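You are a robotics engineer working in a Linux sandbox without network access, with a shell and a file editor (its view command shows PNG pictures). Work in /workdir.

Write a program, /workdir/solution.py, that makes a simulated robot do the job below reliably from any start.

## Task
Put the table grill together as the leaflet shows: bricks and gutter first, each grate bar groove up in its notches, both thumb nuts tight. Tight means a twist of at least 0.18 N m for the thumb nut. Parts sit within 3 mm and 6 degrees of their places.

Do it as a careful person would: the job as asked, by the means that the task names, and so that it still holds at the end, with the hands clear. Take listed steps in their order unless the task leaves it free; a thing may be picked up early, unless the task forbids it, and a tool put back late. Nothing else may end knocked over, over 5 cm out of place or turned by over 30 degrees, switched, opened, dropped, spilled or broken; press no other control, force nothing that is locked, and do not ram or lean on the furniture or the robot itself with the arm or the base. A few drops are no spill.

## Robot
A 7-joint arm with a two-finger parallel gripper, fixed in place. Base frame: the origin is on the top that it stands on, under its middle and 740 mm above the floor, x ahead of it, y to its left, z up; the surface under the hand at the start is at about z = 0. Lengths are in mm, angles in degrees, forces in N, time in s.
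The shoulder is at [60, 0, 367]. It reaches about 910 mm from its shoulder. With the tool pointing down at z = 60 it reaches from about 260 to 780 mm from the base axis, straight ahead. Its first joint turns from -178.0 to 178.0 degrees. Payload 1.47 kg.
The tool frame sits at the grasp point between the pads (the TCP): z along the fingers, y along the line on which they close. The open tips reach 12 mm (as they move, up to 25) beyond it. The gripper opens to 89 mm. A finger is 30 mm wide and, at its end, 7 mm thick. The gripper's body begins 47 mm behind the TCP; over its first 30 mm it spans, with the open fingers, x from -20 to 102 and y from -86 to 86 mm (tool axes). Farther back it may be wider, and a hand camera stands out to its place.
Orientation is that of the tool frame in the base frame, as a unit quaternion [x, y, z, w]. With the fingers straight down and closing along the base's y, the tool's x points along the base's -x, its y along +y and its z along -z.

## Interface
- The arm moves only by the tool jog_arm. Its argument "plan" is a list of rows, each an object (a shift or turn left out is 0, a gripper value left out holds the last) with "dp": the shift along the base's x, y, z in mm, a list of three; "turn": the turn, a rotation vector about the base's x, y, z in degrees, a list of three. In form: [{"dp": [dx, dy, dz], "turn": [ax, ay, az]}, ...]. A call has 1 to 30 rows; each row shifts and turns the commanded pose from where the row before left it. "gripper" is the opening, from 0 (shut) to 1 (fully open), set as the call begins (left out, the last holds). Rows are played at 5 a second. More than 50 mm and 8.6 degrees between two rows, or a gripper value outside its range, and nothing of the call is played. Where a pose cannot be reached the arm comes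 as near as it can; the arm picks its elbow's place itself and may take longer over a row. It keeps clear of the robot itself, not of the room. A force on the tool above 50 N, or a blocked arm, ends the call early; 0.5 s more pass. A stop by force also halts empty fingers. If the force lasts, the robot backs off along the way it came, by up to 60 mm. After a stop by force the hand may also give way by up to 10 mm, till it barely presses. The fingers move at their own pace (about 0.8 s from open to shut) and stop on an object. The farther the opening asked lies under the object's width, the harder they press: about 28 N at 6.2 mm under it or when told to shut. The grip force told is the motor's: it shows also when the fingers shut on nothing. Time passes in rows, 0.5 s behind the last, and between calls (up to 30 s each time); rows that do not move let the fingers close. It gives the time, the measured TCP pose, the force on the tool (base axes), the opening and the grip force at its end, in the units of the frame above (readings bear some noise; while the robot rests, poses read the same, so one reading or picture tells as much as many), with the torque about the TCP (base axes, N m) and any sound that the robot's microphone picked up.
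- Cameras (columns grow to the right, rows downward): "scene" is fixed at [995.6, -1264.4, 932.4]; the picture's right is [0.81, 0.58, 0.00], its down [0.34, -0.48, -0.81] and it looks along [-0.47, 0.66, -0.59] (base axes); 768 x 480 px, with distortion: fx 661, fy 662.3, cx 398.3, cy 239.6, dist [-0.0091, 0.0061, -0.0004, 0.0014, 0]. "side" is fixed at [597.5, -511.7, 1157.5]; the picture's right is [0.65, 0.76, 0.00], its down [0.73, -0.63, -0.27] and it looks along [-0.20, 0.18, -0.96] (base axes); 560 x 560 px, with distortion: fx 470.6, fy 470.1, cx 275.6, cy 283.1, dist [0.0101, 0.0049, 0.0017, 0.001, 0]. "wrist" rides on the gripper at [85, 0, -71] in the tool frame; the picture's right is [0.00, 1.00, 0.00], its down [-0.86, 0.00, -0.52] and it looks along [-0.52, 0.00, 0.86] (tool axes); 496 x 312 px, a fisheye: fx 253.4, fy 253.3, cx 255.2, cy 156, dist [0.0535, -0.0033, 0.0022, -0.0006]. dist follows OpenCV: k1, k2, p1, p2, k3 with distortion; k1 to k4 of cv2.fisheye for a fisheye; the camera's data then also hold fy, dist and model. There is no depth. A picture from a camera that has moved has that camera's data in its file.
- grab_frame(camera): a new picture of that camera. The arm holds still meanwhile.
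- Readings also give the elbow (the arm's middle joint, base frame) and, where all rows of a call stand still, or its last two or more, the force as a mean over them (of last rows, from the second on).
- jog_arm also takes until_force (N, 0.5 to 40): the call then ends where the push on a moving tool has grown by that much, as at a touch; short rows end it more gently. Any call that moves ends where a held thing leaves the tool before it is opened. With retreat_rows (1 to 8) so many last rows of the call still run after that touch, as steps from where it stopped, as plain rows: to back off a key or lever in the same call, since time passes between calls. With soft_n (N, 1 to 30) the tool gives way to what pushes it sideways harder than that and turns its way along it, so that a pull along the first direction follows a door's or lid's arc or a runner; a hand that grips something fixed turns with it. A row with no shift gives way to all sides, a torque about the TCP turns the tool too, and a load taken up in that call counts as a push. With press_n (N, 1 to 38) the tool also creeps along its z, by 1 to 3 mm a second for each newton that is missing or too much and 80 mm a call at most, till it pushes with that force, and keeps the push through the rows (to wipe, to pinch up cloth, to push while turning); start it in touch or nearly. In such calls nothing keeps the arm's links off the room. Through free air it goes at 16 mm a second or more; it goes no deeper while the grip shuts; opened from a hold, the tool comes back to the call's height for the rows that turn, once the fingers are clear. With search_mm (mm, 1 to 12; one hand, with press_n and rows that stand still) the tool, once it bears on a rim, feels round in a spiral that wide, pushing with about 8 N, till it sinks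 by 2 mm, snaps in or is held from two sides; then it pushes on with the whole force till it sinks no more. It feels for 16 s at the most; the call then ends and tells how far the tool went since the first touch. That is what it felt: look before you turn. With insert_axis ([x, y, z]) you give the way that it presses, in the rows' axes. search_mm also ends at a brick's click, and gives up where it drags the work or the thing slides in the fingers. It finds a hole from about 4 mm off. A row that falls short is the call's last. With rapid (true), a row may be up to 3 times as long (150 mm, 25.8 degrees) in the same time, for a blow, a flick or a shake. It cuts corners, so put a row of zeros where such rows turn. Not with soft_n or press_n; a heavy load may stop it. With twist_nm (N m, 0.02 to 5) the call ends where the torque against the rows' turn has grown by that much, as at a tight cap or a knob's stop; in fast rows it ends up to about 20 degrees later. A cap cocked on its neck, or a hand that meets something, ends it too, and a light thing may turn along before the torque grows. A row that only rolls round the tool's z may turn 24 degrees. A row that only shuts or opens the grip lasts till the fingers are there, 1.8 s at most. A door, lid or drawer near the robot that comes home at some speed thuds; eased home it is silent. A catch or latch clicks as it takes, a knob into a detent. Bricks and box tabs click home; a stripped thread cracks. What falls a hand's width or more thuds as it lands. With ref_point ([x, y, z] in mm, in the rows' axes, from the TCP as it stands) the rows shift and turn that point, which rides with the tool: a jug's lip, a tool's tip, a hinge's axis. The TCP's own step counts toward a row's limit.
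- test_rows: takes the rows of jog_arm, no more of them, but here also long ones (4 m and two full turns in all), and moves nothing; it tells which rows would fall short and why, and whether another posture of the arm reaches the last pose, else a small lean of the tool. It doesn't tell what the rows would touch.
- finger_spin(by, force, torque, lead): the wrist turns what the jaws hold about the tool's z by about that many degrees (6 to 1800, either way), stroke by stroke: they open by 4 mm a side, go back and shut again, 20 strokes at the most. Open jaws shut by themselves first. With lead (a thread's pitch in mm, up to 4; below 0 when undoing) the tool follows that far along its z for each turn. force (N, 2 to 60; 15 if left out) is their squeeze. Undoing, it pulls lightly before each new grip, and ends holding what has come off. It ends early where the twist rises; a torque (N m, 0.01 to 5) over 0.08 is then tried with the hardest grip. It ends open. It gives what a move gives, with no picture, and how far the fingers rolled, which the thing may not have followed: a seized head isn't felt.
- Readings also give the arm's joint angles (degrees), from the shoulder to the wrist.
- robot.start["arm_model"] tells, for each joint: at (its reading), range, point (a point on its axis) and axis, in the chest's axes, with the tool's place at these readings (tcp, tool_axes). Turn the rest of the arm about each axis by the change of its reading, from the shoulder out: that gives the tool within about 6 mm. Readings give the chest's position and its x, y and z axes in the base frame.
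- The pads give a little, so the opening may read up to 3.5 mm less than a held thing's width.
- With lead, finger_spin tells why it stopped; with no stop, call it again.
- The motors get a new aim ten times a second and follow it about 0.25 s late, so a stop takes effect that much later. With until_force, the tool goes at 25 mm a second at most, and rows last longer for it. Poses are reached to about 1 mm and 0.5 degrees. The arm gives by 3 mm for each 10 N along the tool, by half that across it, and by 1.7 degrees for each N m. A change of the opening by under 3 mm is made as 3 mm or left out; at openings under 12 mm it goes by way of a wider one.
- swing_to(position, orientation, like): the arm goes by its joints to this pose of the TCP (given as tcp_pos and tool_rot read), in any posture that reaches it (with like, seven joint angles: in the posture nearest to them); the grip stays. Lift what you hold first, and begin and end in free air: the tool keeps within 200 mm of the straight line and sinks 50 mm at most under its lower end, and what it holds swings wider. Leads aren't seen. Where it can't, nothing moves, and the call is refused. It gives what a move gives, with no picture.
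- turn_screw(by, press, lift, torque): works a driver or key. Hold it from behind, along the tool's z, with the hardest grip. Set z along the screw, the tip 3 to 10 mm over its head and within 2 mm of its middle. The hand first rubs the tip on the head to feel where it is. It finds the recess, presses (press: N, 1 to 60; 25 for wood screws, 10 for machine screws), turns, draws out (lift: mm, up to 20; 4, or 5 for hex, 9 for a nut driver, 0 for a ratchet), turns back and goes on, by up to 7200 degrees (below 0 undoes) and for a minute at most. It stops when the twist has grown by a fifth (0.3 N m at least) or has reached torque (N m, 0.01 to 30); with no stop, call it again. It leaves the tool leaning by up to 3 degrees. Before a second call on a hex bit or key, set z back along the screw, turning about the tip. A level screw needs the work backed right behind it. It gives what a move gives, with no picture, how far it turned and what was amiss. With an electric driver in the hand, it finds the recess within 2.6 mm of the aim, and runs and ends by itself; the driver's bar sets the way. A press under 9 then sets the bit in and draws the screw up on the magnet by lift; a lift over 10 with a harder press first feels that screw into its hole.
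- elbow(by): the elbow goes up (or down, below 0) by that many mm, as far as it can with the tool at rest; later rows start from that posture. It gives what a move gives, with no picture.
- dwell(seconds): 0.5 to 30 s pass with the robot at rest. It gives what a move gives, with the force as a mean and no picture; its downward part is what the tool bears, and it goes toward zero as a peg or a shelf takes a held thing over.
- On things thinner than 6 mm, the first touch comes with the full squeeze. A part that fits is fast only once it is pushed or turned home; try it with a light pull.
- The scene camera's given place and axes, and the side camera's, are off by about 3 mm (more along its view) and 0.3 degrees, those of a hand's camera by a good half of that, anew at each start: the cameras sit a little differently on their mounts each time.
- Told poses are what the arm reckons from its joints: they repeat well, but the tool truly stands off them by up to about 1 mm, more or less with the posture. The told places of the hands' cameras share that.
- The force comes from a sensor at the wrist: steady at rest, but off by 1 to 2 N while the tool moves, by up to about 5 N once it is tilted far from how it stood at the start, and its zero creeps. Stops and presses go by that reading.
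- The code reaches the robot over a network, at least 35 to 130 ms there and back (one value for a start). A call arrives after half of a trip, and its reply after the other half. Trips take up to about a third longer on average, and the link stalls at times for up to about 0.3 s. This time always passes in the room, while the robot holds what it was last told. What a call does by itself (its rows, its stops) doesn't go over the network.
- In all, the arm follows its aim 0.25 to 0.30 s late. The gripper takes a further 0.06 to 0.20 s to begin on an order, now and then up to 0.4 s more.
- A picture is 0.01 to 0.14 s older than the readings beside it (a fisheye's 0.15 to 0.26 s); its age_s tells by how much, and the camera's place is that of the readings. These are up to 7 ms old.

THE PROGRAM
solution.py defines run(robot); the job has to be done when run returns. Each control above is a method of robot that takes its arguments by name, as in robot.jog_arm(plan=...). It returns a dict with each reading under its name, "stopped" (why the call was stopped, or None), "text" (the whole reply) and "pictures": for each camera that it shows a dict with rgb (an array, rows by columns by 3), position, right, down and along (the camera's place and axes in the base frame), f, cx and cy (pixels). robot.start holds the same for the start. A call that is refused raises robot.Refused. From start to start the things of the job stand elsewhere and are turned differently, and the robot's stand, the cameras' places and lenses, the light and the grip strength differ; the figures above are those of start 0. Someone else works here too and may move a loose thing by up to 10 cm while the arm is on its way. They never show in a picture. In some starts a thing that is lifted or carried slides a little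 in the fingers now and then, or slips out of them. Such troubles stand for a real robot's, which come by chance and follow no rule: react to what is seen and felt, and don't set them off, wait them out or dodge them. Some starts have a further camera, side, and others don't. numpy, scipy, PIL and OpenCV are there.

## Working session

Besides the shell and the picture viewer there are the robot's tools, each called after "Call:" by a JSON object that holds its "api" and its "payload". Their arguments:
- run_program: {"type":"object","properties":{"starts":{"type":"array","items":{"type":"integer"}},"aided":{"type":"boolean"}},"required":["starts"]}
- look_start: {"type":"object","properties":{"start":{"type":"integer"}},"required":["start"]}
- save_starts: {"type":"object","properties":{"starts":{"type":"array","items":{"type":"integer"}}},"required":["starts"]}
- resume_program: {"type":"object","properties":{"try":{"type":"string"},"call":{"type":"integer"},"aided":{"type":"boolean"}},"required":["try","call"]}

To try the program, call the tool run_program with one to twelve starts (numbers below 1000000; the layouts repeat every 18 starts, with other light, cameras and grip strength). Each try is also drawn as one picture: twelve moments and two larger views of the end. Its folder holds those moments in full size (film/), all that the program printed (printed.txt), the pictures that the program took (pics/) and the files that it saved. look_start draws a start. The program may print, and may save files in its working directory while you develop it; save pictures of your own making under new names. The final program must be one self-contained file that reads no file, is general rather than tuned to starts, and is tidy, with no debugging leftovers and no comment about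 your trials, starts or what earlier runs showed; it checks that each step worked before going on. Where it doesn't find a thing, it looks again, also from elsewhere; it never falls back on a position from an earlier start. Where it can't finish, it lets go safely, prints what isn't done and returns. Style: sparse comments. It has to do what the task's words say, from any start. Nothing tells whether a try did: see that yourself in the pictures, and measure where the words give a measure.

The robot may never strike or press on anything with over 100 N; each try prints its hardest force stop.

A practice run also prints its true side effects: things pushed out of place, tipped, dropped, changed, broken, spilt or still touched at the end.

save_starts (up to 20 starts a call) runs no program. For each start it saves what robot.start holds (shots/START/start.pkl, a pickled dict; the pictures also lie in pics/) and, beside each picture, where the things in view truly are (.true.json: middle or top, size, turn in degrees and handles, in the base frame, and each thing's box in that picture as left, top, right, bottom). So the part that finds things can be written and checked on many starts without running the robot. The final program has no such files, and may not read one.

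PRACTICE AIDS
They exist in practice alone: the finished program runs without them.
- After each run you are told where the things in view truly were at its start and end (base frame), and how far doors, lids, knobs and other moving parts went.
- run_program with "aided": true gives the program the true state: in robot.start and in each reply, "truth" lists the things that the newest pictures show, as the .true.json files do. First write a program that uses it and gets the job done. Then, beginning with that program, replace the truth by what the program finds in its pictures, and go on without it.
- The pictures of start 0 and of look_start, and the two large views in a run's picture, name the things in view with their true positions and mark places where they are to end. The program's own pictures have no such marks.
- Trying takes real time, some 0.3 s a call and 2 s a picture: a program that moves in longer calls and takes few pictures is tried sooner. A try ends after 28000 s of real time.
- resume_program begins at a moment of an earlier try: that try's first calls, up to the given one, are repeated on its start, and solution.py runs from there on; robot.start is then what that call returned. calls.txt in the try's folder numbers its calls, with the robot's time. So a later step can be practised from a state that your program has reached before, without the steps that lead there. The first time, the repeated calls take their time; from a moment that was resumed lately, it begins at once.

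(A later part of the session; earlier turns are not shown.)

```bash
cd /workdir; cat src/c_arm.py; cat src/t_debug.py
```

```text
class Arm:
    """The robot's motions. `pose` is where the tool is, `aim` where it was sent, `holding` the width it grips."""

    def __init__(self, robot):
        self.robot = robot
        self.model = {key: np.array(value) for key, value in robot.start["arm_model"].items()}
        self.chest = np.array(robot.start["chest position"])
        self.holding = None
        self.barred, self.keep_out = [], None
        self.read(robot.start)
        self.aim = self.pose

    def read(self, reply):
        self.pose = rigid(reply["tcp_pos"], Rotation.from_quat(reply["tool_rot"]).as_matrix())
        self.width = reply["gripper_width"]
        self.joints = np.array(reply["joint angles"])
        self.stopped = reply["stopped"] or "out of reach" * ("out of reach" in reply["text"])
        if self.stopped:
            self.aim = self.pose
        if self.holding and ("left the tool" in self.stopped or self.width < self.holding / 2):
            self.holding = None
            raise Lost("a part slipped out of the fingers")

    def forward(self, joints):
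        """The tool's pose at these joint angles, and each joint's axis and a point on it."""
        model, chain, axes, points = self.model, frame(*self.chest), [], []
        for axis, point, turn in zip(model["axis"], model["point"], np.radians(joints - model["at"])):
            axes.append(chain[:3, :3] @ axis)
            points.append(apply(chain, point))
            rotation = cv2.Rodrigues(axis * turn)[0]
            chain = chain @ rigid(point - rotation @ point, rotation)
        return chain @ rigid(model["tcp"], model["tool_axes"].T), np.array(axes), np.array(points)

    def spine(self, joints):
        """Points within the wrist and the forearm."""
        pose, axes, points = self.forward(joints)
        return np.vstack([apply(pose, WRIST), points[4] - np.outer(range(0, 281, 35), axes[4])])

    def is_clear(self, joints):
        return self.keep_out is None or distance(self.spine(joints), self.keep_out).min() > 45

    def posture(self, pose):
        """Joint angles, elbow up and well inside their ranges, that reach the pose; else None."""
        if any(norm(difference(pose, other)) < 20 for other in self.barred):
            return None
        x, y = pose[:2, 3]
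        bearing = np.degrees(np.arctan2(y, x - self.model["point"][0, 0]))
        swivel = 48 * ramp(x, 350, 430) * ramp(y, -130, -50)  # keeps the forearm away from the fireplace
        joints = np.array([bearing - swivel, 15, swivel, 115, 0, 50, wrap(bearing - heading(pose))])
        low, high = (self.model["range"] + (2, -2)).T
        low[3] = STRAIGHTEST_ELBOW
        low[6], high[6] = low[6] + swivel / 3, high[6] - swivel / 3  # near its end the robot would swing the elbow out
        weight = np.array([1, 1, 1, 200, 200, 200])
        for _ in range(30):
            reached, axes, points = self.forward(joints)
            jacobian = np.c_[np.cross(axes, reached[:3, 3] - points), axes].T
            error = difference(reached, pose)
            if np.abs(error).max() < 0.2:
                return joints if self.is_clear(joints) else None
            error[3:] = np.radians(error[3:])
            system = np.vstack([jacobian * weight[:, None], np.diag([5, 5, 60, 5, 15, 5, 5])])
            step = np.degrees(np.linalg.lstsq(system, np.r_[error * weight, np.zeros(7)], rcond=None)[0])
            joints = np.clip(joints + step * min(1, 25 / np.abs(step).max()), low, high)
        return None

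    def leg(self, pose, joints):
        """Goes to the pose by the joints. False if the robot finds no way or is stopped."""
        try:
            reply = self.robot.swing_to(position=pose[:3, 3].tolist(), like=joints.tolist(),
                                        orientation=Rotation.from_matrix(pose[:3, :3]).as_quat().tolist())
        except self.robot.Refused:
            return False
        self.aim = pose
        self.read(reply)
        return not self.stopped

    def swing(self, pose):
        """Goes to the pose through free air: around what it has to keep out of, and in short legs if it must."""
        joints, self.stopped = self.posture(pose), ""
        if joints is None:
            raise Barred("a pose is out of reach")
        way, height = np.linspace(self.joints, joints, 9)[1:-1], min(self.pose[2, 3], pose[2, 3])
        if not all(map(self.is_clear, way)):
            detour = frame(y=-130) @ self.forward(way[3])[0]
            if (between := self.posture(detour)) is not None:
                self.leg(detour, between)
        if self.leg(pose, joints):
            return
        for between in np.linspace(self.joints, joints, 5)[1:-1]:
            tool = self.forward(between)[0]
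            if self.stopped or not self.leg(raised(tool, max(0, height + 40 - tool[2, 3])), between):
                break
        if self.stopped or not self.leg(pose, joints):
            self.barred.append(pose)
            raise Barred("the arm found no way to a pose")

    def move(self, pose, step=30.0, **options):
        """Goes straight to the pose. False if the move was stopped short."""
        start, change, self.aim = self.aim, difference(self.aim, pose), pose
        count = int(np.ceil(max(norm(change[:3]) / step, norm(change[3:]) / 6, 1)))
        rows = [{"dp": (change[:3] / count).tolist(), "turn": (change[3:] / count).tolist()}] * count
        for first in range(0, count, 30):
            self.read(self.robot.jog_arm(plan=rows[first:first + 30], **options))
            if "row's line" in self.stopped:
                done = np.clip(difference(start, self.pose)[:3] @ change[:3] / (change[:3] @ change[:3] + 1e-6), 0, 1)
                self.aim = rigid(start[:3, 3] + done * change[:3], from_vector(done * change)[:3, :3] @ start[:3, :3])
            if self.stopped:
                return False
        return True

    def move_to_height(self, height, step=30.0, **options):
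        return self.move(raised(self.aim, height - self.aim[2, 3]), step, **options)

    def wait(self, rows=2, **options):
        self.read(self.robot.jog_arm(plan=[{"dp": [0, 0, 0]}] * rows, **options))

    def grip(self, opening):
        self.holding = None
        self.wait(3, gripper=min(1.0, opening / FULL_OPENING))

    def picture(self):
        return self.robot.grab_frame(camera="wrist")["pictures"]["wrist"]


import pickle, time, os, traceback
np.set_printoptions(precision=2, suppress=True, linewidth=200)
LOG = open('log.txt', 'w'); VIEWS = []; NCALL = [0]; T0 = time.time()
def log(*a): print(*a, file=LOG, flush=True)
def v6(p): return to_vector(p)
KNOWN = ("joints allow a turn about the tool's z of", 'stopped', 'text', 't', 'tcp_pos', 'tool_rot', 'ft_force', 'mean force', 'wrist_torque', 'gripper_width', 'gripper_force', 'joint angles', 'elbow', 'chest position', 'chest axes', 'pictures', 'truth')
class Proxy:
    def __init__(s, r): s.r = r; s.start = r.start; s.Refused = r.Refused; s._g = 0
    def __getattr__(s, n):
        def call(**k):
            NCALL[0] += 1
            try: r = getattr(s.r, n)(**k)
            except s.Refused as e: log('REFUSED', NCALL[0], n, np.round(k.get('position', 0)), np.round(k.get('like', 0)), e); raise
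            if n != 'grab_frame':
                if n == 'finger_spin': log('    TEXT', r['stopped'])
                o = {a: b for a, b in k.items() if a not in ('plan', 'like', 'orientation', 'position')}
                log(f"    #{NCALL[0]} t={r.get('t')} {n} {len(k.get('plan', ()))} {o} p={r['tcp_pos']} w={r['gripper_width']}/{r['gripper_force']} F={r['ft_force']} M={r['wrist_torque']}" + (f" J={np.round(r['joint angles']).astype(int)}" if n == 'swing_to' or r['tcp_pos'][1] > -170 else ''), (r['stopped'] or '')[:70],
                    *[f'{a}={b}' for a, b in r.items() if a not in KNOWN and 'stopped' not in a])
            s.last = r; s.grip = r.get('gripper_force', getattr(s, '_g', 0)); s._g = s.grip
            return r
        return call
def spy(owner, name, fmt):
    f = owner[name] if isinstance(owner, dict) else getattr(owner, name)
    def g(*a, **k):
        r = f(*a, **k)
        try: fmt(r, *a, **k)
        except Exception: log(traceback.format_exc())
        return r
    if isinstance(owner, dict): owner[name] = g
    else: setattr(owner, name, g)
def state(job):
    return dict(newracks=True, correction=job.correction, box=job.box, area=job.area, racks=[(s is BAR_RACK, p) for s, p in job.racks], model=job.arm.model, chest=job.arm.chest, aim=job.arm.aim,
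                parts=[(LEAFLET_ORDER.index(p.kind), p.pose, p.seat) for p in job.parts])
def on_look(view, job, *a):
    view.n = NCALL[0]
    pickle.dump(dict(pic=job.arm.robot.last['pictures']['wrist'], pose=job.arm.pose, w=job.arm.width, state=state(job), truth=job.arm.robot.last.get('truth')), open(f'view{NCALL[0]:04d}.pkl', 'wb'))
    log(f'  LOOK {NCALL[0]}', 'aim error', difference(job.arm.aim, job.arm.pose))
    for t in job.arm.robot.last.get('truth') or ():
        c = apply(inv(job.arm.pose), t['centre'])
        if norm(c) < 85 and job.arm.robot.grip > 5: log('  TRUE in hand', t['name'], c, 'yaw %.0f' % ((t['yaw'] - heading(job.arm.pose) + 45) % 90 - 45), 'tilt', t['tilt'])
spy(Job, 'look', on_look)
def shape_name(s): return next((k.name for k in LEAFLET_ORDER if k.shape is s), 'box')
def on_refine(r, views, shape, pose, spread, things=(), axes=np.eye(4), credit=0):
    if len(views) > 1: return
    log(f'  refine {shape_name(shape)} share {r[1]:.2f} change', v6(inv(pose @ axes) @ r[0] @ axes), 'at', r[0][:3, 3], '%.2f' % heading(r[0]))
    pickle.dump((views[0].n, shape_name(shape), pose, r[0]), open('fits.pkl', 'ab'))
spy(globals(), 'refine', on_refine)
spy(globals(), 'slide', lambda r, view, shape, pose, *a: log('  slide %.2f' % (inv(pose) @ r)[0, 3]))
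spy(globals(), 'search', lambda r, view, shape, *a: log('  search', shape_name(shape), np.array([x[0] for x in r])))
spy(Job, 'plan', lambda r, job, part, grips, *a, **k: log(f'  plan {part.kind.name}', r and f'grip {grips.index(r.grip)} take psi %.0f give psi %.0f' % (heading(r.take @ r.grip.pose), heading(job.box @ r.goal @ r.grip.pose))))
spy(Job, 'refind_firebox', lambda r, job, part: log('  REFIND'))
_lower = Job.lower
def lower(job, goal, entry, slack):
    arm = job.arm; mv = arm.move; tries = []
    def move(pose, step=30.0, **o):
        r = mv(pose, step, **o)
        if o.get('until_force') == 1.5:
            d = difference(goal, arm.pose); R = job.box[:3, :3].T
            tries.append(1); log('  TRY uvz', R @ d[:3], 'rot', R @ d[3:], 'F', R @ arm.robot.last['ft_force'], 'M', R @ arm.robot.last['wrist_torque'])
        return r
    arm.move = move
    try: r = _lower(job, goal, entry, slack)
    finally: del arm.move
    log('  LOWER', r, len(tries))
    if r and FEEL and entry in (12, 22, 35) and arm.holding:
        home = arm.aim; arm.move(raised(home, 4)); mid = arm.aim; out = []
        for axis in (0, 1):
            e = job.box[:3, axis]; ends = []
            for sign in (1, -1):
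                arm.move(frame(*e * 3.5 * sign) @ mid, step=0.5, until_force=1.5)
                ends.append(difference(goal, arm.pose)[:3] @ e); arm.move(mid)
            out += ['uv'[axis], np.array(ends), 'mid %.2f' % np.mean(ends)]
        log('  WINDOW', entry, *out); arm.move(home, step=1)
    return r
Job.lower = lower
spy(Job, 'pick', lambda r, job, part, grip: log('  HELD', r))
spy(Job, 'find_in_hand', lambda r, job, view, part: log('  INHAND', part.kind.name, '0 lifted'))
spy(Job, 'is_still_there', lambda r, job, part: log('  THERE', part.kind.name, r))
spy(Job, 'draw_out', lambda r, job, part, *a: log('DRAWN', part.kind.name))
spy(Job, 'put_down', lambda r, *a: log('PUT BACK'))
spy(Job, 'is_seated', lambda r, *a: log('  SEATED', r))
_prepare = Job.prepare
def prepare(job):
    _prepare(job)
Job.prepare = prepare
FEEL = False; EXTRA = []
def on_install(r, job, kind):
    log(f'DONE {kind.name} call {NCALL[0]} real {time.time() - T0:.0f}')
    pickle.dump(state(job), open(f'state{NCALL[0]:04d}.pkl', 'wb'))
spy(Job, 'install', on_install)
spy(Job, 'prepare', lambda r, job: (log('PREPARED call', NCALL[0], v6(job.correction), [job.missing(k) for k in LEAFLET_ORDER]), pickle.dump(state(job), open(f'state{NCALL[0]:04d}.pkl', 'wb'))))
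def restore(robot, path):
    s = pickle.load(open(path, 'rb')); robot.start = dict(robot.start, arm_model=s['model']); robot.start['chest position'] = s['chest']
    NCALL[0] = int(path[-8:-4]); job = Job(robot); job.arm.aim = s['aim']
    job.correction, job.box, job.area, job.racks = s['correction'], s['box'], s['area'], [(BAR_RACK if k else RAIL_RACK, p) for k, p in s['racks']]
    if not s.get('newracks'): job.racks = [(r, frame(*np.mean(P, 0)[:2, 3], 0, heading(P[0]))) for r in (RAIL_RACK, BAR_RACK) if (P := [p for a, p in job.racks[:11] if a is r and (r is RAIL_RACK or p[1, 3] < -400)])]
    job.arm.keep_out = FIREPLACE + job.box[:3, 3:]
    job.parts = [Part(LEAFLET_ORDER[k], p, None if q is None else min(LEAFLET_ORDER[k].seats, key=lambda x: norm(x - q))) for k, p, q in s['parts']]
    return job
def desc(kind, p): return f'{kind.middle(p).round(1)} h {heading(p):.0f} tilt {tilt(p):.0f} y_z {p[2, 1]:.2f}'
def true_near(job, kind, p):
    T = [t for t in job.arm.robot.last.get('truth') or () if kind.name.split()[-1] in t['name']]
    t = min(T, key=lambda t: norm(np.array(t['centre']) - kind.middle(p)), default=None)
    return t and (t['centre'], t['yaw'], t['tilt'])
_around = Job.look_around
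def around(job, kind, pose):
    views = _around(job, kind, pose); job.seen = [v.n for v in views]; return views
Job.look_around = around
_sight = Job.sight
def sight(job, part):
    guess = part.pose; r = _sight(job, part)
    log('SIGHT', part.kind.name, r, job.seen, desc(part.kind, part.pose), 'true', true_near(job, part.kind, part.pose))
    pickle.dump(dict(kind=LEAFLET_ORDER.index(part.kind), fell=guess, found=r and part.pose, views=job.seen, truth=job.arm.robot.last.get('truth'), part=job.parts.index(part), label=LABEL[0]), open(f'drop{NCALL[0]:04d}.pkl', 'wb'))
    return r
Job.sight = sight; LABEL = [None]
spy(Sighting, 'discover', lambda r, *a: log('  discover', np.array([x[0] for x in r])))
spy(Sighting, 'settle', lambda r, *a: log('  settle %.2f' % r[1]))
spy(NutSighting, 'settle', lambda r, *a: log('  nutspot %.2f' % r[0], r[1][:3, 3].round()) if r[0] > 0.5 else 0)
spy(NutSighting, 'snap', lambda r, *a: log('  nutsnap %.2f' % r[1], desc(NUT, r[0])))
spy(Job, 'shove', lambda r, job, part, tool, change: log('SHOVE', part.kind.name, tool[:3, 3], change[:2, 3]))
spy(Job, 'is_settled', lambda r, job, part: log('SETTLED', r, part.seat is not None))
spy(Job, 'transfer', lambda r, job, part, plan: log('TRANSFER', r, desc(part.kind, job.box @ plan.goal)))
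_retrieve = Job.retrieve
CURRENT = [None]
def retrieve(job, part, seat):
    CURRENT[0] = part
    log('FELL', NCALL[0], part.kind.name, 'from', part.pose[:3, 3].round()); pickle.dump(dict(state(job), fallen=job.parts.index(part)), open(f'state{NCALL[0]:04d}.pkl', 'wb'))
    _retrieve(job, part, seat)
Job.retrieve = retrieve
_insert = Job.insert
def insert(job, part, goal):
    """Lets the held part fall somewhere on its way, if the test asks for it."""
    key = (part.kind.name, len(job.vacant(part.kind)))
    COUNT[key] = COUNT.get(key, 0) + 1
    if COUNT[key] <= REPEAT: DROPPED.discard(key)
    if not DROPS or key in DROPPED or RNG[0].random() > DROPS.get(part.kind, 0):
        DROPPED.add(key); return _insert(job, part, goal)
    DROPPED.add(key); arm, rng = job.arm, RNG[0]
    end = job.above(job.box @ goal @ inv(part.held), part.kind, job.box @ goal)
    j0, j1, f = arm.posture(arm.aim), arm.posture(end), np.clip(rng.uniform(-0.3, FMAX), 0, 1)
    arm.swing(arm.forward(j0 + f * (j1 - j0))[0]); arm.holding = None
    arm.wait(5, gripper=min(1, (arm.width + 30) / 88)); log('FORCED', part.kind.name, 'f %.2f' % f)
    raise Lost('forced')
Job.insert = insert; COUNT = {}; REPEAT = 1; DROPS = None; DROPPED = set(); RNG = [None]
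def rolltest(job, kind):
    """Lays a part on the bench in each roll, and looks at it."""
    part = max(job.loose(kind), key=lambda each: norm(each.pose[:2, 3]))
    LABEL[0] = part.pose; ok = job.sight(part); LABEL[0] = None
    part.pose = frame(*kind.middle(part.pose)[:2], kind.rest, heading(part.pose))
    plan = job.plan_transfer(part, [g for g in kind.fetching_grips if tilt(g.lie) < 1], np.eye(4), kind.tipping_grips)
    if not plan or not job.transfer(part, plan): log('ROLLTEST no fetch'); return
    for angle in (90, 180, -90, 0):
        now = [g for g in kind.tipping_grips if tilt(part.pose @ g.lie) < 25]
        then = [g for g in kind.tipping_grips if tilt(frame(roll=angle) @ g.lie) < 1]
        plan = job.plan_transfer(part, now, frame(pitch=90), then)
        if not plan or not job.transfer(part, plan): log('ROLLTEST failed'); return
        plan = job.plan_transfer(part, then, np.eye(4), kind.tipping_grips)
        if not plan or not job.transfer(part, plan): log('ROLLTEST failed'); return
        LABEL[0] = want = part.pose; job.sight(part); LABEL[0] = None
        log('ROLL', kind.name, angle, 'error', difference(want @ frame(z=kind.size[2] / 2), part.pose @ frame(z=kind.size[2] / 2)))
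        part.pose = min((kind.rolled(part.pose @ frame(yaw=y), a) for a in (0, 90, 180, 270) for y in (0, 180)), key=lambda p: norm(difference(want, p)[3:]))
    job.is_settled(part)
ROLLS = (); SKIP = (); FMAX = 1.1; NOSPIN = False
_tighten = Job.tighten
Job.tighten = lambda job: setattr(job.arm, "holding", None) if NOSPIN else _tighten(job)
def run(robot):
    robot = Proxy(robot); RNG[0] = np.random.default_rng(int(robot.start['pictures']['wrist']['rgb'].sum()) if 'wrist' in robot.start['pictures'] else 0)
    try:
        if RESUME:
            job = restore(robot, RESUME); fallen = pickle.load(open(RESUME, 'rb')).get('fallen')
            if fallen is not None:
                part = job.parts[fallen]; DROPPED.add((part.kind.name, len(job.vacant(part.kind)))); job.retrieve(part, job.vacant(part.kind)[0])
        else: job = Job(robot); job.prepare()
        for kind in LEAFLET_ORDER[:UPTO]:
            if kind in SKIP: continue
            if kind in ROLLS: rolltest(job, kind)
            while job.vacant(kind):
                try: job.install(kind)
                except Trouble as e:
                    if not DROPS or kind is RAIL or job.arm.holding or 'stopped' in str(e): raise
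                    log(f'DONE {kind.name} GAVEUP {NCALL[0]} Trouble: {e}'); job.look(); robot.grab_frame(camera='scene')
                    if CURRENT[0] in job.parts: job.parts.remove(CURRENT[0]); job.racks.append((kind.shape, CURRENT[0].pose))
                    job.parts.append(Part(kind, np.eye(4), job.vacant(kind)[0]))
        for kind in LEAFLET_ORDER[UPTO:]:
            if kind in ROLLS: rolltest(job, kind)
    except Exception:
        log(traceback.format_exc()); print(traceback.format_exc()[-100:]); robot.grab_frame(camera='scene')
    job.withdraw(); print([len(job.vacant(k)) for k in LEAFLET_ORDER])
```

```bash
cd /workdir; grep -n "finger_spin\|TEXT" runs/048_start87/log.txt | cut -c1-330 | head -40; echo; for s in 81 82 83 84; do echo $s; grep -B1 "finger_spin" runs/048_start$s/log.txt | grep -v "^--" | cut -c1-260; done
```

```text
922:    TEXT None
923:    #494 t=877.0 finger_spin 0 {'by': 900, 'torque': 0.26, 'lead': 1} p=[229.4, -508.6, 137.4] w=40.3/0.0 F=[-0.2, -0.1, -0.4] M=[0.01, -0.05, -0.03]  fingers rolled=900.0 strokes=6
925:    TEXT the grip shut on nothing
926:    #496 t=945.8 finger_spin 0 {'by': 900, 'torque': 0.26, 'lead': 1} p=[230.8, -509.7, 142.1] w=0.0/22.9 F=[-0.4, 0.0, -0.1] M=[0.0, -0.08, -0.03] the grip shut on nothing fingers rolled=800.0 strokes=5
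928:    TEXT the jaws are shut, and hold nothing
929:    #498 t=948.8 finger_spin 0 {'by': 900, 'torque': 0.26, 'lead': 1} p=[230.8, -509.7, 142.1] w=0.0/22.4 F=[-0.3, 0.0, 0.1] M=[-0.01, -0.06, -0.03] the jaws are shut, and hold nothing fingers rolled=0.0 strokes=0
931:    TEXT the jaws are shut, and hold nothing
932:    #500 t=951.8 finger_spin 0 {'by': 900, 'torque': 0.26, 'lead': 1} p=[230.8, -509.7, 142.1] w=0.0/22.4 F=[-0.2, 0.0, 0.1] M=[-0.01, -0.04, -0.03] the jaws are shut, and hold nothing fingers rolled=0.0 strokes=0
934:    TEXT the jaws are shut, and hold nothing
935:    #502 t=954.8 finger_spin 0 {'by': 900, 'torque': 0.26, 'lead': 1} p=[230.8, -509.7, 142.1] w=0.0/22.4 F=[-0.4, 0.4, 0.0] M=[-0.06, -0.07, -0.03] the jaws are shut, and hold nothing fingers rolled=0.0 strokes=0
937:    TEXT the jaws are shut, and hold nothing
938:    #504 t=957.8 finger_spin 0 {'by': 900, 'torque': 0.26, 'lead': 1} p=[230.8, -509.7, 142.1] w=0.0/22.2 F=[-0.5, 0.0, -0.1] M=[0.0, -0.08, -0.03] the jaws are shut, and hold nothing fingers rolled=0.0 strokes=0
940:    TEXT the jaws are shut, and hold nothing
941:    #506 t=960.8 finger_spin 0 {'by': 900, 'torque': 0.26, 'lead': 1} p=[230.8, -509.7, 142.1] w=0.0/22.5 F=[-0.4, -0.1, -0.2] M=[0.01, -0.07, -0.03] the jaws are shut, and hold nothing fingers rolled=0.0 strokes=0
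943:    TEXT the jaws are shut, and hold nothing
944:    #508 t=963.9 finger_spin 0 {'by': 900, 'torque': 0.26, 'lead': 1} p=[230.8, -509.7, 142.1] w=0.0/22.8 F=[-0.5, -0.1, -0.1] M=[0.01, -0.08, -0.03] the jaws are shut, and hold nothing fingers rolled=0.0 strokes=0
946:    TEXT the jaws are shut, and hold nothing
947:    #510 t=966.9 finger_spin 0 {'by': 900, 'torque': 0.26, 'lead': 1} p=[230.8, -509.7, 142.1] w=0.0/23.0 F=[-0.5, 0.1, -0.1] M=[-0.01, -0.08, -0.03] the jaws are shut, and hold nothing fingers rolled=0.0 strokes=0
949:    TEXT the jaws are shut, and hold nothing
950:    #512 t=969.9 finger_spin 0 {'by': 900, 'torque': 0.26, 'lead': 1} p=[230.8, -509.7, 142.1] w=0.0/22.8 F=[-0.5, 0.0, -0.1] M=[-0.01, -0.08, -0.03] the jaws are shut, and hold nothing fingers rolled=0.0 strokes=0

81
    TEXT None
    #505 t=857.4 finger_spin 0 {'by': 900, 'torque': 0.26, 'lead': 1} p=[245.1, -449.9, 132.8] w=40.9/0.1 F=[0.1, 0.3, 0.1] M=[-0.04, 0.04, -0.01]  fingers rolled=900.0 strokes=6
    TEXT None
    #507 t=918.6 finger_spin 0 {'by': 900, 'torque': 0.26, 'lead': 1} p=[244.9, -450.0, 131.3] w=40.9/0.0 F=[0.0, 0.5, 0.2] M=[-0.07, 0.04, -0.01]  fingers rolled=900.0 strokes=6
    TEXT the twist at the wrist rose to the torque asked for
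    #509 t=954.6 finger_spin 0 {'by': 900, 'torque': 0.26, 'lead': 1} p=[244.5, -450.1, 130.4] w=40.3/0.1 F=[0.2, 0.3, 0.2] M=[-0.03, 0.07, 0.0] the twist at the wrist rose to the torque asked for fingers rolled=337.0 strokes=4
    TEXT None
    #530 t=1049.6 finger_spin 0 {'by': 900, 'torque': 0.26, 'lead': 1} p=[248.6, -123.5, 132.9] w=38.4/0.0 F=[0.3, 1.0, 0.5] M=[-0.15, 0.07, 0.0] J=[-32 -23  -1 178  -3  25  30]  fingers rolled=900.0 strokes=7
    TEXT None
    #532 t=1112.0 finger_spin 0 {'by': 900, 'torque': 0.26, 'lead': 1} p=[248.9, -124.1, 129.9] w=38.4/0.0 F=[0.6, 0.7, 0.4] M=[-0.1, 0.12, 0.0] J=[-33 -21   0 177  -3  25  31]  fingers rolled=900.0 strokes=7
    TEXT the twist at the wrist rose to the torque asked for
    #534 t=1149.5 finger_spin 0 {'by': 900, 'torque': 0.26, 'lead': 1} p=[249.1, -123.2, 126.8] w=38.4/0.2 F=[0.4, 0.7, 0.3] M=[-0.1, 0.09, -0.01] J=[-28 -20  -6 177 -10  24   4] the twist at the wrist rose to the torque asked for fingers rolled=360.0 strokes=
82
    TEXT None
    #480 t=818.6 finger_spin 0 {'by': 900, 'torque': 0.26, 'lead': 1} p=[308.2, -454.2, 132.8] w=38.4/0.1 F=[0.4, -0.7, -0.8] M=[0.12, 0.06, 0.0]  fingers rolled=900.0 strokes=6
    TEXT None
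    #482 t=880.2 finger_spin 0 {'by': 900, 'torque': 0.26, 'lead': 1} p=[308.1, -454.3, 130.1] w=38.4/0.0 F=[0.4, -0.9, -0.5] M=[0.15, 0.06, -0.01]  fingers rolled=900.0 strokes=6
    TEXT the twist at the wrist rose to the torque asked for
    #484 t=916.8 finger_spin 0 {'by': 900, 'torque': 0.26, 'lead': 1} p=[308.0, -454.2, 128.5] w=38.4/0.0 F=[0.5, -0.9, -0.6] M=[0.13, 0.06, 0.0] the twist at the wrist rose to the torque asked for fingers rolled=368.0 strokes=4
    TEXT None
    #505 t=1009.5 finger_spin 0 {'by': 900, 'torque': 0.26, 'lead': 1} p=[312.1, -127.9, 133.1] w=38.4/0.0 F=[0.4, -0.6, -0.2] M=[0.1, 0.06, 0.0] J=[-23 -10  -4 167  -3  23  38]  fingers rolled=900.0 strokes=7
    TEXT None
    #507 t=1070.9 finger_spin 0 {'by': 900, 'torque': 0.26, 'lead': 1} p=[312.3, -128.1, 130.3] w=38.4/0.0 F=[0.0, -0.7, -0.6] M=[0.1, -0.02, 0.0] J=[-23  -9  -4 167  -5  22  40]  fingers rolled=900.0 strokes=7
    TEXT the twist at the wrist rose to the torque asked for
    #509 t=1108.8 finger_spin 0 {'by': 900, 'torque': 0.26, 'lead': 1} p=[311.7, -127.5, 128.0] w=38.4/0.1 F=[0.3, -0.7, 0.0] M=[0.11, 0.03, 0.0] J=[-20  -9  -8 168  -8  20  13] the twist at the wrist rose to the torque asked for fingers rolled=373.0 strokes=5
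83
    TEXT None
    #562 t=932.0 finger_spin 0 {'by': 900, 'torque': 0.26, 'lead': 1} p=[217.5, -524.3, 133.5] w=40.7/0.1 F=[-0.3, -0.1, -0.2] M=[0.03, -0.07, 0.0]  fingers rolled=900.0 strokes=6
    TEXT None
    #564 t=992.9 finger_spin 0 {'by': 900, 'torque': 0.26, 'lead': 1} p=[217.6, -525.1, 131.6] w=40.7/0.1 F=[-0.3, 0.0, -0.1] M=[0.0, -0.07, 0.0]  fingers rolled=900.0 strokes=6
    TEXT the twist at the wrist rose to the torque asked for
    #566 t=1029.7 finger_spin 0 {'by': 900, 'torque': 0.26, 'lead': 1} p=[217.9, -525.3, 131.2] w=40.7/0.1 F=[-0.3, -0.1, -0.4] M=[0.04, -0.07, 0.0] the twist at the wrist rose to the torque asked for fingers rolled=337.0 strokes=4
    TEXT None
    #587 t=1123.9 finger_spin 0 {'by': 900, 'torque': 0.26, 'lead': 1} p=[236.5, -199.9, 133.4] w=40.7/0.1 F=[-0.4, -0.1, 0.1] M=[0.04, -0.08, 0.0]  fingers rolled=900.0 strokes=7
    TEXT None
    #589 t=1185.5 finger_spin 0 {'by': 900, 'torque': 0.26, 'lead': 1} p=[236.3, -199.9, 129.7] w=40.7/0.1 F=[-0.4, -0.3, -0.2] M=[0.06, -0.09, 0.0]  fingers rolled=900.0 strokes=7
    TEXT the twist at the wrist rose to the torque asked for
    #591 t=1222.3 finger_spin 0 {'by': 900, 'torque': 0.26, 'lead': 1} p=[235.9, -199.2, 128.4] w=40.5/0.1 F=[-0.3, -0.2, -0.1] M=[0.03, -0.07, 0.0] the twist at the wrist rose to the torque asked for fingers rolled=357.0 strokes=5
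84
    TEXT None
    #476 t=877.9 finger_spin 0 {'by': 900, 'torque': 0.26, 'lead': 1} p=[278.5, -525.3, 133.2] w=39.1/0.2 F=[0.3, 0.1, -0.8] M=[-0.05, 0.05, 0.01]  fingers rolled=900.0 strokes=7
    TEXT None
    #478 t=940.9 finger_spin 0 {'by': 900, 'torque': 0.26, 'lead': 1} p=[277.4, -525.1, 130.7] w=38.4/0.0 F=[-0.2, 0.0, -0.6] M=[-0.02, -0.02, 0.01]  fingers rolled=900.0 strokes=7
    TEXT the twist at the wrist rose to the torque asked for
    #480 t=978.8 finger_spin 0 {'by': 900, 'torque': 0.26, 'lead': 1} p=[277.1, -525.5, 131.2] w=38.4/0.1 F=[0.1, 0.0, -0.6] M=[-0.03, 0.04, 0.0] the twist at the wrist rose to the torque asked for fingers rolled=363.0 strokes=5
    TEXT None
    #501 t=1073.3 finger_spin 0 {'by': 900, 'torque': 0.26, 'lead': 1} p=[217.1, -204.8, 134.1] w=40.3/0.0 F=[0.0, 0.1, -0.7] M=[-0.06, 0.02, 0.01]  fingers rolled=900.0 strokes=7
    TEXT None
    #503 t=1136.8 finger_spin 0 {'by': 900, 'torque': 0.26, 'lead': 1} p=[216.4, -204.6, 130.8] w=38.4/0.0 F=[0.1, 0.1, -0.8] M=[-0.06, 0.03, -0.01]  fingers rolled=900.0 strokes=7
    TEXT the twist at the wrist rose to the torque asked for
    #505 t=1174.4 finger_spin 0 {'by': 900, 'torque': 0.26, 'lead': 1} p=[216.7, -205.4, 130.8] w=38.4/0.1 F=[0.1, 0.1, -0.8] M=[-0.05, 0.04, 0.0] the twist at the wrist rose to the torque asked for fingers rolled=396.0 strokes=5
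```

```bash
cd /workdir; cat src/b_models.py
```

```text
FULL_OPENING = 88.8
STRAIGHTEST_ELBOW = 35
CAMERA_PLACE = (85, 0, -71)
WRIST = (0, 0, -270)


def tips(opening):
    """How far the finger tips stand beyond the TCP."""
    return np.sqrt(55 ** 2 - (opening / 2 - 9) ** 2) - 29.9


@functools.cache
def hand(opening):
    y, z = opening / 2, tips(opening)
    fingers = cuboids((-15.5, 15.5, y, y + 7, z - 38, z), (-8.5, 8.5, y, y + 13.5, z - 38, z - 8),
                      (-15, 15, y + 1, y + 18, z - 53, z - 38), (-14.5, 14.5, y / 2, y + 33, z - 68, z - 50),
                      (-7, 7, y + 26, y + 53, z - 90, z - 62), (-24, 33, -53, 53, -110, -47), mirror="y")
    rest = cuboids((-58, -30, -18, 18, -122, -80), (66, 114, -16, 16, -102, -64), (-40, 66, -45, 45, -180, -100))
    return Shape(np.vstack([fingers, rest]), core=fingers + (-1.5, 1.5))


def firebox():
    """x runs from ear to ear and y toward the back wall; the origin is on the table."""
    body = cuboids((126.3, 130, -85, 85, 26, 78), (126.3, 130, -85, -69, 78, 100), (126.3, 130, -61, 21, 78, 100),
                   (126.3, 130, 29, 85, 78, 100), (-126.3, 126.3, 81, 85, 26, 100), (-126.3, 126.3, -85, -81, 26, 74),
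                   (-126.3, 126.3, -81, 81, 26, 29.5), (130, 178, -50, 50, 73, 76),
                   (-120.5, 120.5, 28.2, 30.7, 29.5, 35), (-120.5, 120.5, -30.7, -28.2, 29.5, 35),
                   (38.3, 40.9, -28.2, 28.2, 29.5, 35), (118, 120.5, -28.2, 28.2, 29.5, 35),
                   (100, 124, -132.8, -85, 43, 46), (121.2, 124, -130, -101.8, 46, 58),
                   (100, 124, -132.8, -130, 46, 58), (100, 124, -101.8, -99, 46, 58),
                   (96.5, 111.2, 90, 92.5, 62, 96), (111.2, 114.4, 85, 92.5, 62, 99.5), mirror="x")
    pegs = cuboids((161, 167, -3, 3, 76, 116), (161.5, 166.5, 32.5, 37.5, 76, 89), mirror="xy")
    return Shape(np.vstack([body, pegs]), outline(body, 4))


def rail():
    teeth = [(x - 6, x + 6, -3, 3, 20, 29) for x in (0, 30, 60, 90)]
    solid = cuboids((-125, 125, -3, 3, 0, 14), (-135, 135, -3, 3, 14, 20), (114, 135, -3, 3, 20, 29), *teeth,
                    mirror="x")
    return Shape(solid, outline(solid))


def block(length, width, height):
    solid = cuboids((-length / 2, length / 2, -width / 2, width / 2, 0, height))
    return Shape(solid, outline(solid))


def rack(*rows):
    solid = cuboids(*rows, mirror="xy")
    return Shape(solid, outline(solid, 4))


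def handle():
    shape = block(110, 24, 24)
    shape.edges = np.vstack([shape.edges] + [circle(x, 24, 3.65, 10) for x in (-35, 0, 35)])
    return shape


def nut():
    solid = cuboids((-13, 13, -5, 5, 4, 16), (-5, 5, -13, 13, 4, 16), (-10.5, 10.5, -10.5, 10.5, 4, 16),
                    (-7, 7, -7, 7, 0, 4))
    core = cuboids((-12, 12, -4, 4, 4, 16), (-4, 4, -12, 12, 4, 16), (-9, 9, -9, 9, 4, 16),
                   (-5.5, 5.5, -5.5, 5.5, 0, 4))
    return Shape(solid, np.vstack([circle(0, 16, 13, 32), circle(0, 16, 3.5, 12)]), core)


def gutter():
    solid = cuboids((-120, 120, -13, 13, 0, 1.5), (-120, 120, 10.5, 13, 0, 22), (117.5, 120, -13, 13, 0, 22),
                    mirror="xy")
    filled = block(240, 26, 22)
    return Shape(solid, filled.edges, core=filled.solid)


def shield():
    solid = cuboids((-110, 110, -1.5, 1.5, 0, 80), (-110, 110, -4, 4, 80, 88))
    caps = np.vstack([circle(x, 85, 3.3, 20) for x in (-106.3, 106.3)])
    rim = [line((-106, y, 85), (106, y, 85)) for y in (-3.3, 3.3)] + [caps[np.abs(caps[:, 0]) > 107.5]]
    return Shape(solid, np.vstack(rim), core=cuboids((-109, 109, -1.5, 1.5, 0, 80), (-107, 107, -3, 3, 80, 85)))


def bar():
    solid = cuboids((-95, 95, -8, 8, 0, 16), (-41, 41, -3, 3, -5, 0))
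    core = cuboids((-95, 95, -8, 8, 0, 8), (-95, 95, 7, 8, 8, 16), mirror="y")
    edges = outline(solid[:1])
    grooves = [line((x, 0, 9), (x, y, 16), 1.5) for x in (-95, 95) for y in (-6.2, 6.2)]
    return Shape(solid, np.vstack([edges[(edges[:, 4] == 0) | (edges[:, 2] == 0)], *grooves]), core)


def ramp(value, low, high):
    return np.clip((value - low) / (high - low), 0, 1)


def yellowish(red, green, blue):
    return ramp((green - blue) / (green + blue), 0.02, 0.06)


def creamy(red, green, blue):
    return yellowish(red, green, blue) * ramp(red, 70, 140)


def golden(red, green, blue):
    return ramp((green - blue) / (green + blue), 0.1, 0.2)


def brassy(red, green, blue):
    return ramp((green - blue) / (green + blue) - (red - green) / (red + green), 0.04, 0.16) * ramp(green, 35, 65)


def reddish(red, green, blue):
    return ramp((red - green) / (red + green), 0.02, 0.07) * ramp((red - blue) / (red + blue), 0, 0.04)


def dark(red, green, blue):
    return 1 - blue / 255


def silvery(red, green, blue):
    return ramp(np.abs((red - blue) / (red + blue) + 0.02), 0.11, 0.05) * ramp(red, 40, 200)


class Grip:
    """Where the shut finger tips meet on a part. `pose` is the tool's to the part, `held` the part's to the tool.

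    A grip with a `lie` is given in that frame, and is meant for a part that has fallen.
    """

    def __init__(self, width, spare, tip, yaw=0, pitch=0, roll=0, cost=0, lie=None):
        base, aside = np.eye(4) if lie is None else lie, 1.5 * np.sign(tip[1]) * (yaw == 0)
        self.pose = base @ frame(y=aside) @ downward(*tip, yaw, pitch, roll) @ frame(z=-tips(width))
        self.held = frame(z=tips(width)) @ inv(base @ downward(*tip, yaw, pitch))
        self.width, self.opening, self.release = width, min(round(width + spare, 1), 88), width + min(spare, 7)
        self.cost, self.lie = cost, lie


def tugs(width, places, sides=(0,)):
    return [Grip(width, 10, (x, y, 4 + 15.5 * np.sin(np.radians(pitch))), pitch=pitch, cost=pitch / 10 + abs(x) / 40)
            for x in places for y in sides for pitch in (0, 30, 60)]


def teeth_grips():
    """Grips by which a leaning or flat rail can be taken up and held upright."""
    grips = [Grip(72, 10, (0, 0, 21.4), yaw, lie=np.eye(4)) for yaw in (90, -90)]
    for yaw, pitch in itertools.product((90, -90), (25, 32, 40)):
        angle = np.radians(pitch)
        y, z = 15.5 * np.cos(angle) - 2, 20.7 + 5 * np.tan(angle) - 15.5 * np.sin(angle)
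        grips.append(Grip(72, 8, (0, y * np.sign(yaw), z), yaw, -pitch, lie=np.eye(4)))
    return grips


@dataclass(eq=False)
class Kind:
    """A sort of part. Its frame is at the middle of its underside, with x along its length."""

    name: str
    shape: Shape
    levels: tuple  # heights of the edges to search for
    colour: Callable
    merit: float  # what the search's score and the share of matching edges have to reach together
    rest: float  # height at which it waits
    seats: list  # poses in the firebox's frame
    entry: float  # it can catch from this far above its seat
    slack: float  # and is past all catches at this height
    grips: list
    tugs: list = ()  # grips for drawing it out from under something
    turns: tuple = (0, 180)
    play: tuple = ()  # how far it may sit off in the fingers, along and about the tool's axes
    hollows: range = ()  # places along its length where its top is hollow
    marks: np.ndarray = None  # edges that tell which side is up
    blanks: np.ndarray = None  # lines beside those that show no edge
    rescues: list = ()  # grips by which it goes from a fall straight to its seat
    reversible: bool = False
    teeth: float = 0  # how much of its height is not solid

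    @property
    def size(self):
        return self.shape.bounds[0, :, 1] * (2, 2, 1)

    def middle(self, pose):
        return apply(pose, (0, 0, self.size[2] / 2))

    def rolled(self, pose, angle):
        axis = frame(z=(self.size[2] - self.teeth) / 2)
        return pose @ axis @ frame(roll=angle) @ inv(axis)

    def twins(self, pose):
        """The poses, turned about its upright axis, in which it looks the same as in this one."""
        return [pose @ frame(yaw=yaw) for yaw in self.turns]

    def lies(self):
        """For each way to lay it down, the frame at the middle of what is then its underside, and its size there."""
        turns, (low, high) = Rotation.create_group("O").as_matrix().round(), self.shape.bounds[0].T
        return [(rigid((low + high) / 2, turn) @ frame(z=-size[2] / 2), size)
                for turn, size in zip(turns, (high - low) @ np.abs(turns))]

    def topside(self, pose):
        """The lie that is nearest to level in this pose, with x along its length, and its size."""
        lengthwise = [(lie, size) for lie, size in self.lies if size[0] >= size[1]]
        return min(lengthwise, key=lambda each: tilt(pose @ each[0]))

    def grounded(self, pose):
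        """The pose, laid flat if it all but lies on the table."""
        lie, size = self.topside(pose)
        side = pose @ lie
        if apply(side, CORNERS * size * (0.5, 0.5, 0))[:, 2].max() < (2.5 if size[0] > 50 else 6):
            return frame(*side[:2, 3], 0, heading(side)) @ inv(lie)
        return pose

    def fetching_grips(self):
        grips = []
        for lie, (length, width, height) in self.lies:
            leans = ((0, 0), (20, 0), (40, 0), (0, -20), (0, 20))
            for share, (pitch, roll), (depth, spare) in itertools.product((0, -0.15, 0.15, -0.3, 0.3), leans,
                                                                          ((14, 16), (14, 10), (9, 10))):
                z = max(height - depth, 1.2) + 15.5 * np.sin(np.radians(pitch))
                cost = abs(share) * length / 10 + (pitch + 3 * abs(roll)) / 20 + (30 - depth - spare) / 4
                if width < 78:
                    grips.append(Grip(width, spare + abs(roll) * depth / 30, (share * length, 0, z), 0, pitch, roll,
                                      cost + (width > length), lie))
        return grips

    def grips_from_above(self, pose, slope, limit=np.inf):
        """The fetching grips below this cost for the side that is up, if that slopes by less than this."""
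        lie, _ = self.topside(pose)
        return [grip for grip in self.fetching_grips
                if tilt(pose @ lie) < slope and grip.cost < limit and tilt(inv(lie) @ grip.lie) < 1]

    def by_side(self, grips):
        """The grips that are meant for it standing upright, and those for when its wrong side is up."""
        return ([grip for grip in grips if tilt(grip.lie) < 1],
                [grip for grip in grips if 1 < tilt(grip.lie) < (179 if self.reversible else 181)])

    def tipping_grips(self):
        """Grips that hold it both lying and stood on its end."""
        return [Grip(width, spare, (min(12, length / 2 - 13), 0, max(13, height - 6)), 0, 50, 0, (22 - spare) / 5, lie)
                for lie, (length, width, height) in self.lies if width < 78 and length > 1.5 * height
                for spare in (22, 12)]


class Round(Kind):
    """A nut: it stands on its hub, lies on its top or stands on its rim."""

    upright, inverted, on_rim = np.eye(4), frame(z=16, roll=180), frame(13, 0, 8, pitch=-90)

    def fetching_grips(self):
        holds = [(self.upright, 0, 0, 4), (self.upright, 0, 0, 9), (self.upright, 20, 0, 9), (self.upright, 40, 0, 11),
                 (self.inverted, 0, 0, 2), (self.inverted, 0, 0, 6), (self.on_rim, 0, 0, 9)]
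        grips = [Grip(25.5, spare, (x, 0, z), 0, pitch, 0, (16 - spare + pitch / 10 + z) / 4, lie)
                 for lie, pitch, x, z in holds for spare in (16, 9)]
        return grips + [Grip(16, 10, (0, 0, z), 90, cost=z / 3, lie=self.on_rim) for z in (10, 17)]

    def tipping_grips(self):
        return [Grip(25.5, spare, (x, 0, 14.6), 0, 60, 0, (16 - spare) / 4, lie)
                for lie, x in ((self.upright, 4), (self.inverted, 4.5)) for spare in (16, 9)]


@dataclass(eq=False)
class Part:
    kind: Kind
    pose: np.ndarray
    seat: np.ndarray = None
    held: np.ndarray = None
    insertions: int = 0


FIREBOX = firebox()
FIREBOX_TOP = FIREBOX.showing(FIREBOX.edges[FIREBOX.edges[:, 2] > 40])
ROBOT_FOOT = Shape(cuboids((-140, 139, -128, 140, 71, 103)))
RAIL_RACK = rack((-82, 82, -61.5, 61.5, 0, 6), (58, 82, 3.5, 41.5, 6, 25), (58, 82, 48.5, 61.5, 6, 25))
BAR_RACK = rack((56, 74, -150, 150, 0, 12), (-56, 56, 128, 147, 0, 8))
# The fireplace's face and its crank, from the firebox's place along the base's axes.
FIREPLACE = cuboids((-400, 700, 485, 700, 0, 1000), (115, 195, 395, 485, 445, 485))

BRICK = Kind("firebrick", block(74, 54, 22), (22,), creamy, 1.9, 0,
             [frame(x, 0, 29.5) for x in (0, -79.4, 79.4)], 5.5, 2.8,
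             [Grip(54, spare, (0, 0, height), cost=(12 - spare + height - 10) / 4)
              for spare in (12, 7) for height in (10, 14.5)], tugs(54, (0, -20, -35, 20, 35)),
             play=(1, 0.3, 2, 0.1, 0.2, 0.3), reversible=True)
GUTTER = Kind("fat gutter", gutter(), (22,), silvery, 1.8, 0, [frame(0, -116, 46)], 12, 6,
              [Grip(2.5, 10, (0, side * 11.75, 9), roll=roll, cost=abs(roll) / 3)
               for side in (-1, 1) for roll in (0, -5, 5)], tugs(2.5, (-45, -90, 45, 90), (-11.75, 11.75)),
              hollows=range(-104, 105, 8),
              marks=np.vstack([line((-117, y, z), (117, y, z)) for y in (-10.3, 10.3) for z in (1.7, 22)]))
RAIL = Kind("notched rail", rail(), (29, 20), golden, 1.35, 6, [frame(0, y, 64) for y in (-65, 25)], 22, 6,
            [Grip(72, 8, (0, 0, 21.4), yaw=90)], play=(0, 0.3, 2, 0.5, 0.1, 0.5), rescues=teeth_grips(), teeth=9)
BAR = Kind("grate bar", bar(), (16,), silvery, 1.6, 12, [frame(x, -20, 84, 90) for x in range(-105, 106, 30)], 9, 2.5,
           [Grip(16, 10, (0, 0, z), pitch=pitch, cost=pitch / 5) for z, pitch in ((8.5, 0), (10, 15), (12.5, 30))],
           hollows=range(-87, 88, 6),
           marks=np.vstack([line((-38, y, -5), (38, y, -5)) for y in (-3, 3)]),
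           blanks=np.vstack([line((x, y, -5), (1.8 * x, y, -5)) for x in (-46, 46) for y in (-3, 3)]))
SHIELD = Kind("wind shield", shield(), (85,), silvery, 1.85, 6, [frame(0, 87.5, 65)], 35, 6,
              [Grip(8, 14, (x, 0, 70), cost=abs(x) / 4) for x in (0, -30, 30)],
              rescues=[Grip(8, 20, (x, 0, 70), cost=abs(x) / 4, lie=np.eye(4)) for x in (0, -30, 30)])
HANDLE = Kind("handle", handle(), (24,), reddish, 1.9, 0, [frame(x, 0, 76, 90) for x in (-163.5, 163.5)], 40, 6,
              [Grip(24, spare, (0, 0, 9), cost=(14 - spare) / 4) for spare in (14, 7)], tugs(24, (0, -25, -45, 25, 45)),
              play=(1, 0.3, 1, 0.1, 0.2, 0.3), hollows=range(-35, 36, 35), reversible=True)
NUT = Round("thumb nut", nut(), (16,), yellowish, 2.1, 0, [frame(x, 0, 100) for x in (-163.5, 163.5)], 16, 9,
            [Grip(25.5, spare, (0, 0, 4), cost=(13 - spare) / 4) for spare in (13, 8)], tugs(25.5, (-8, 0, 8)),
            tuple(range(0, 360, 30)), play=(0, 0.3, 0.5, 0.1, 0.2, 0.3),
            marks=np.vstack([circle(0, 4, 13, 32), circle(0, 0, 8, 24), circle(0, 0, 3.5, 12)]))
LEAFLET_ORDER = (BRICK, GUTTER, RAIL, BAR, SHIELD, HANDLE, NUT)
```

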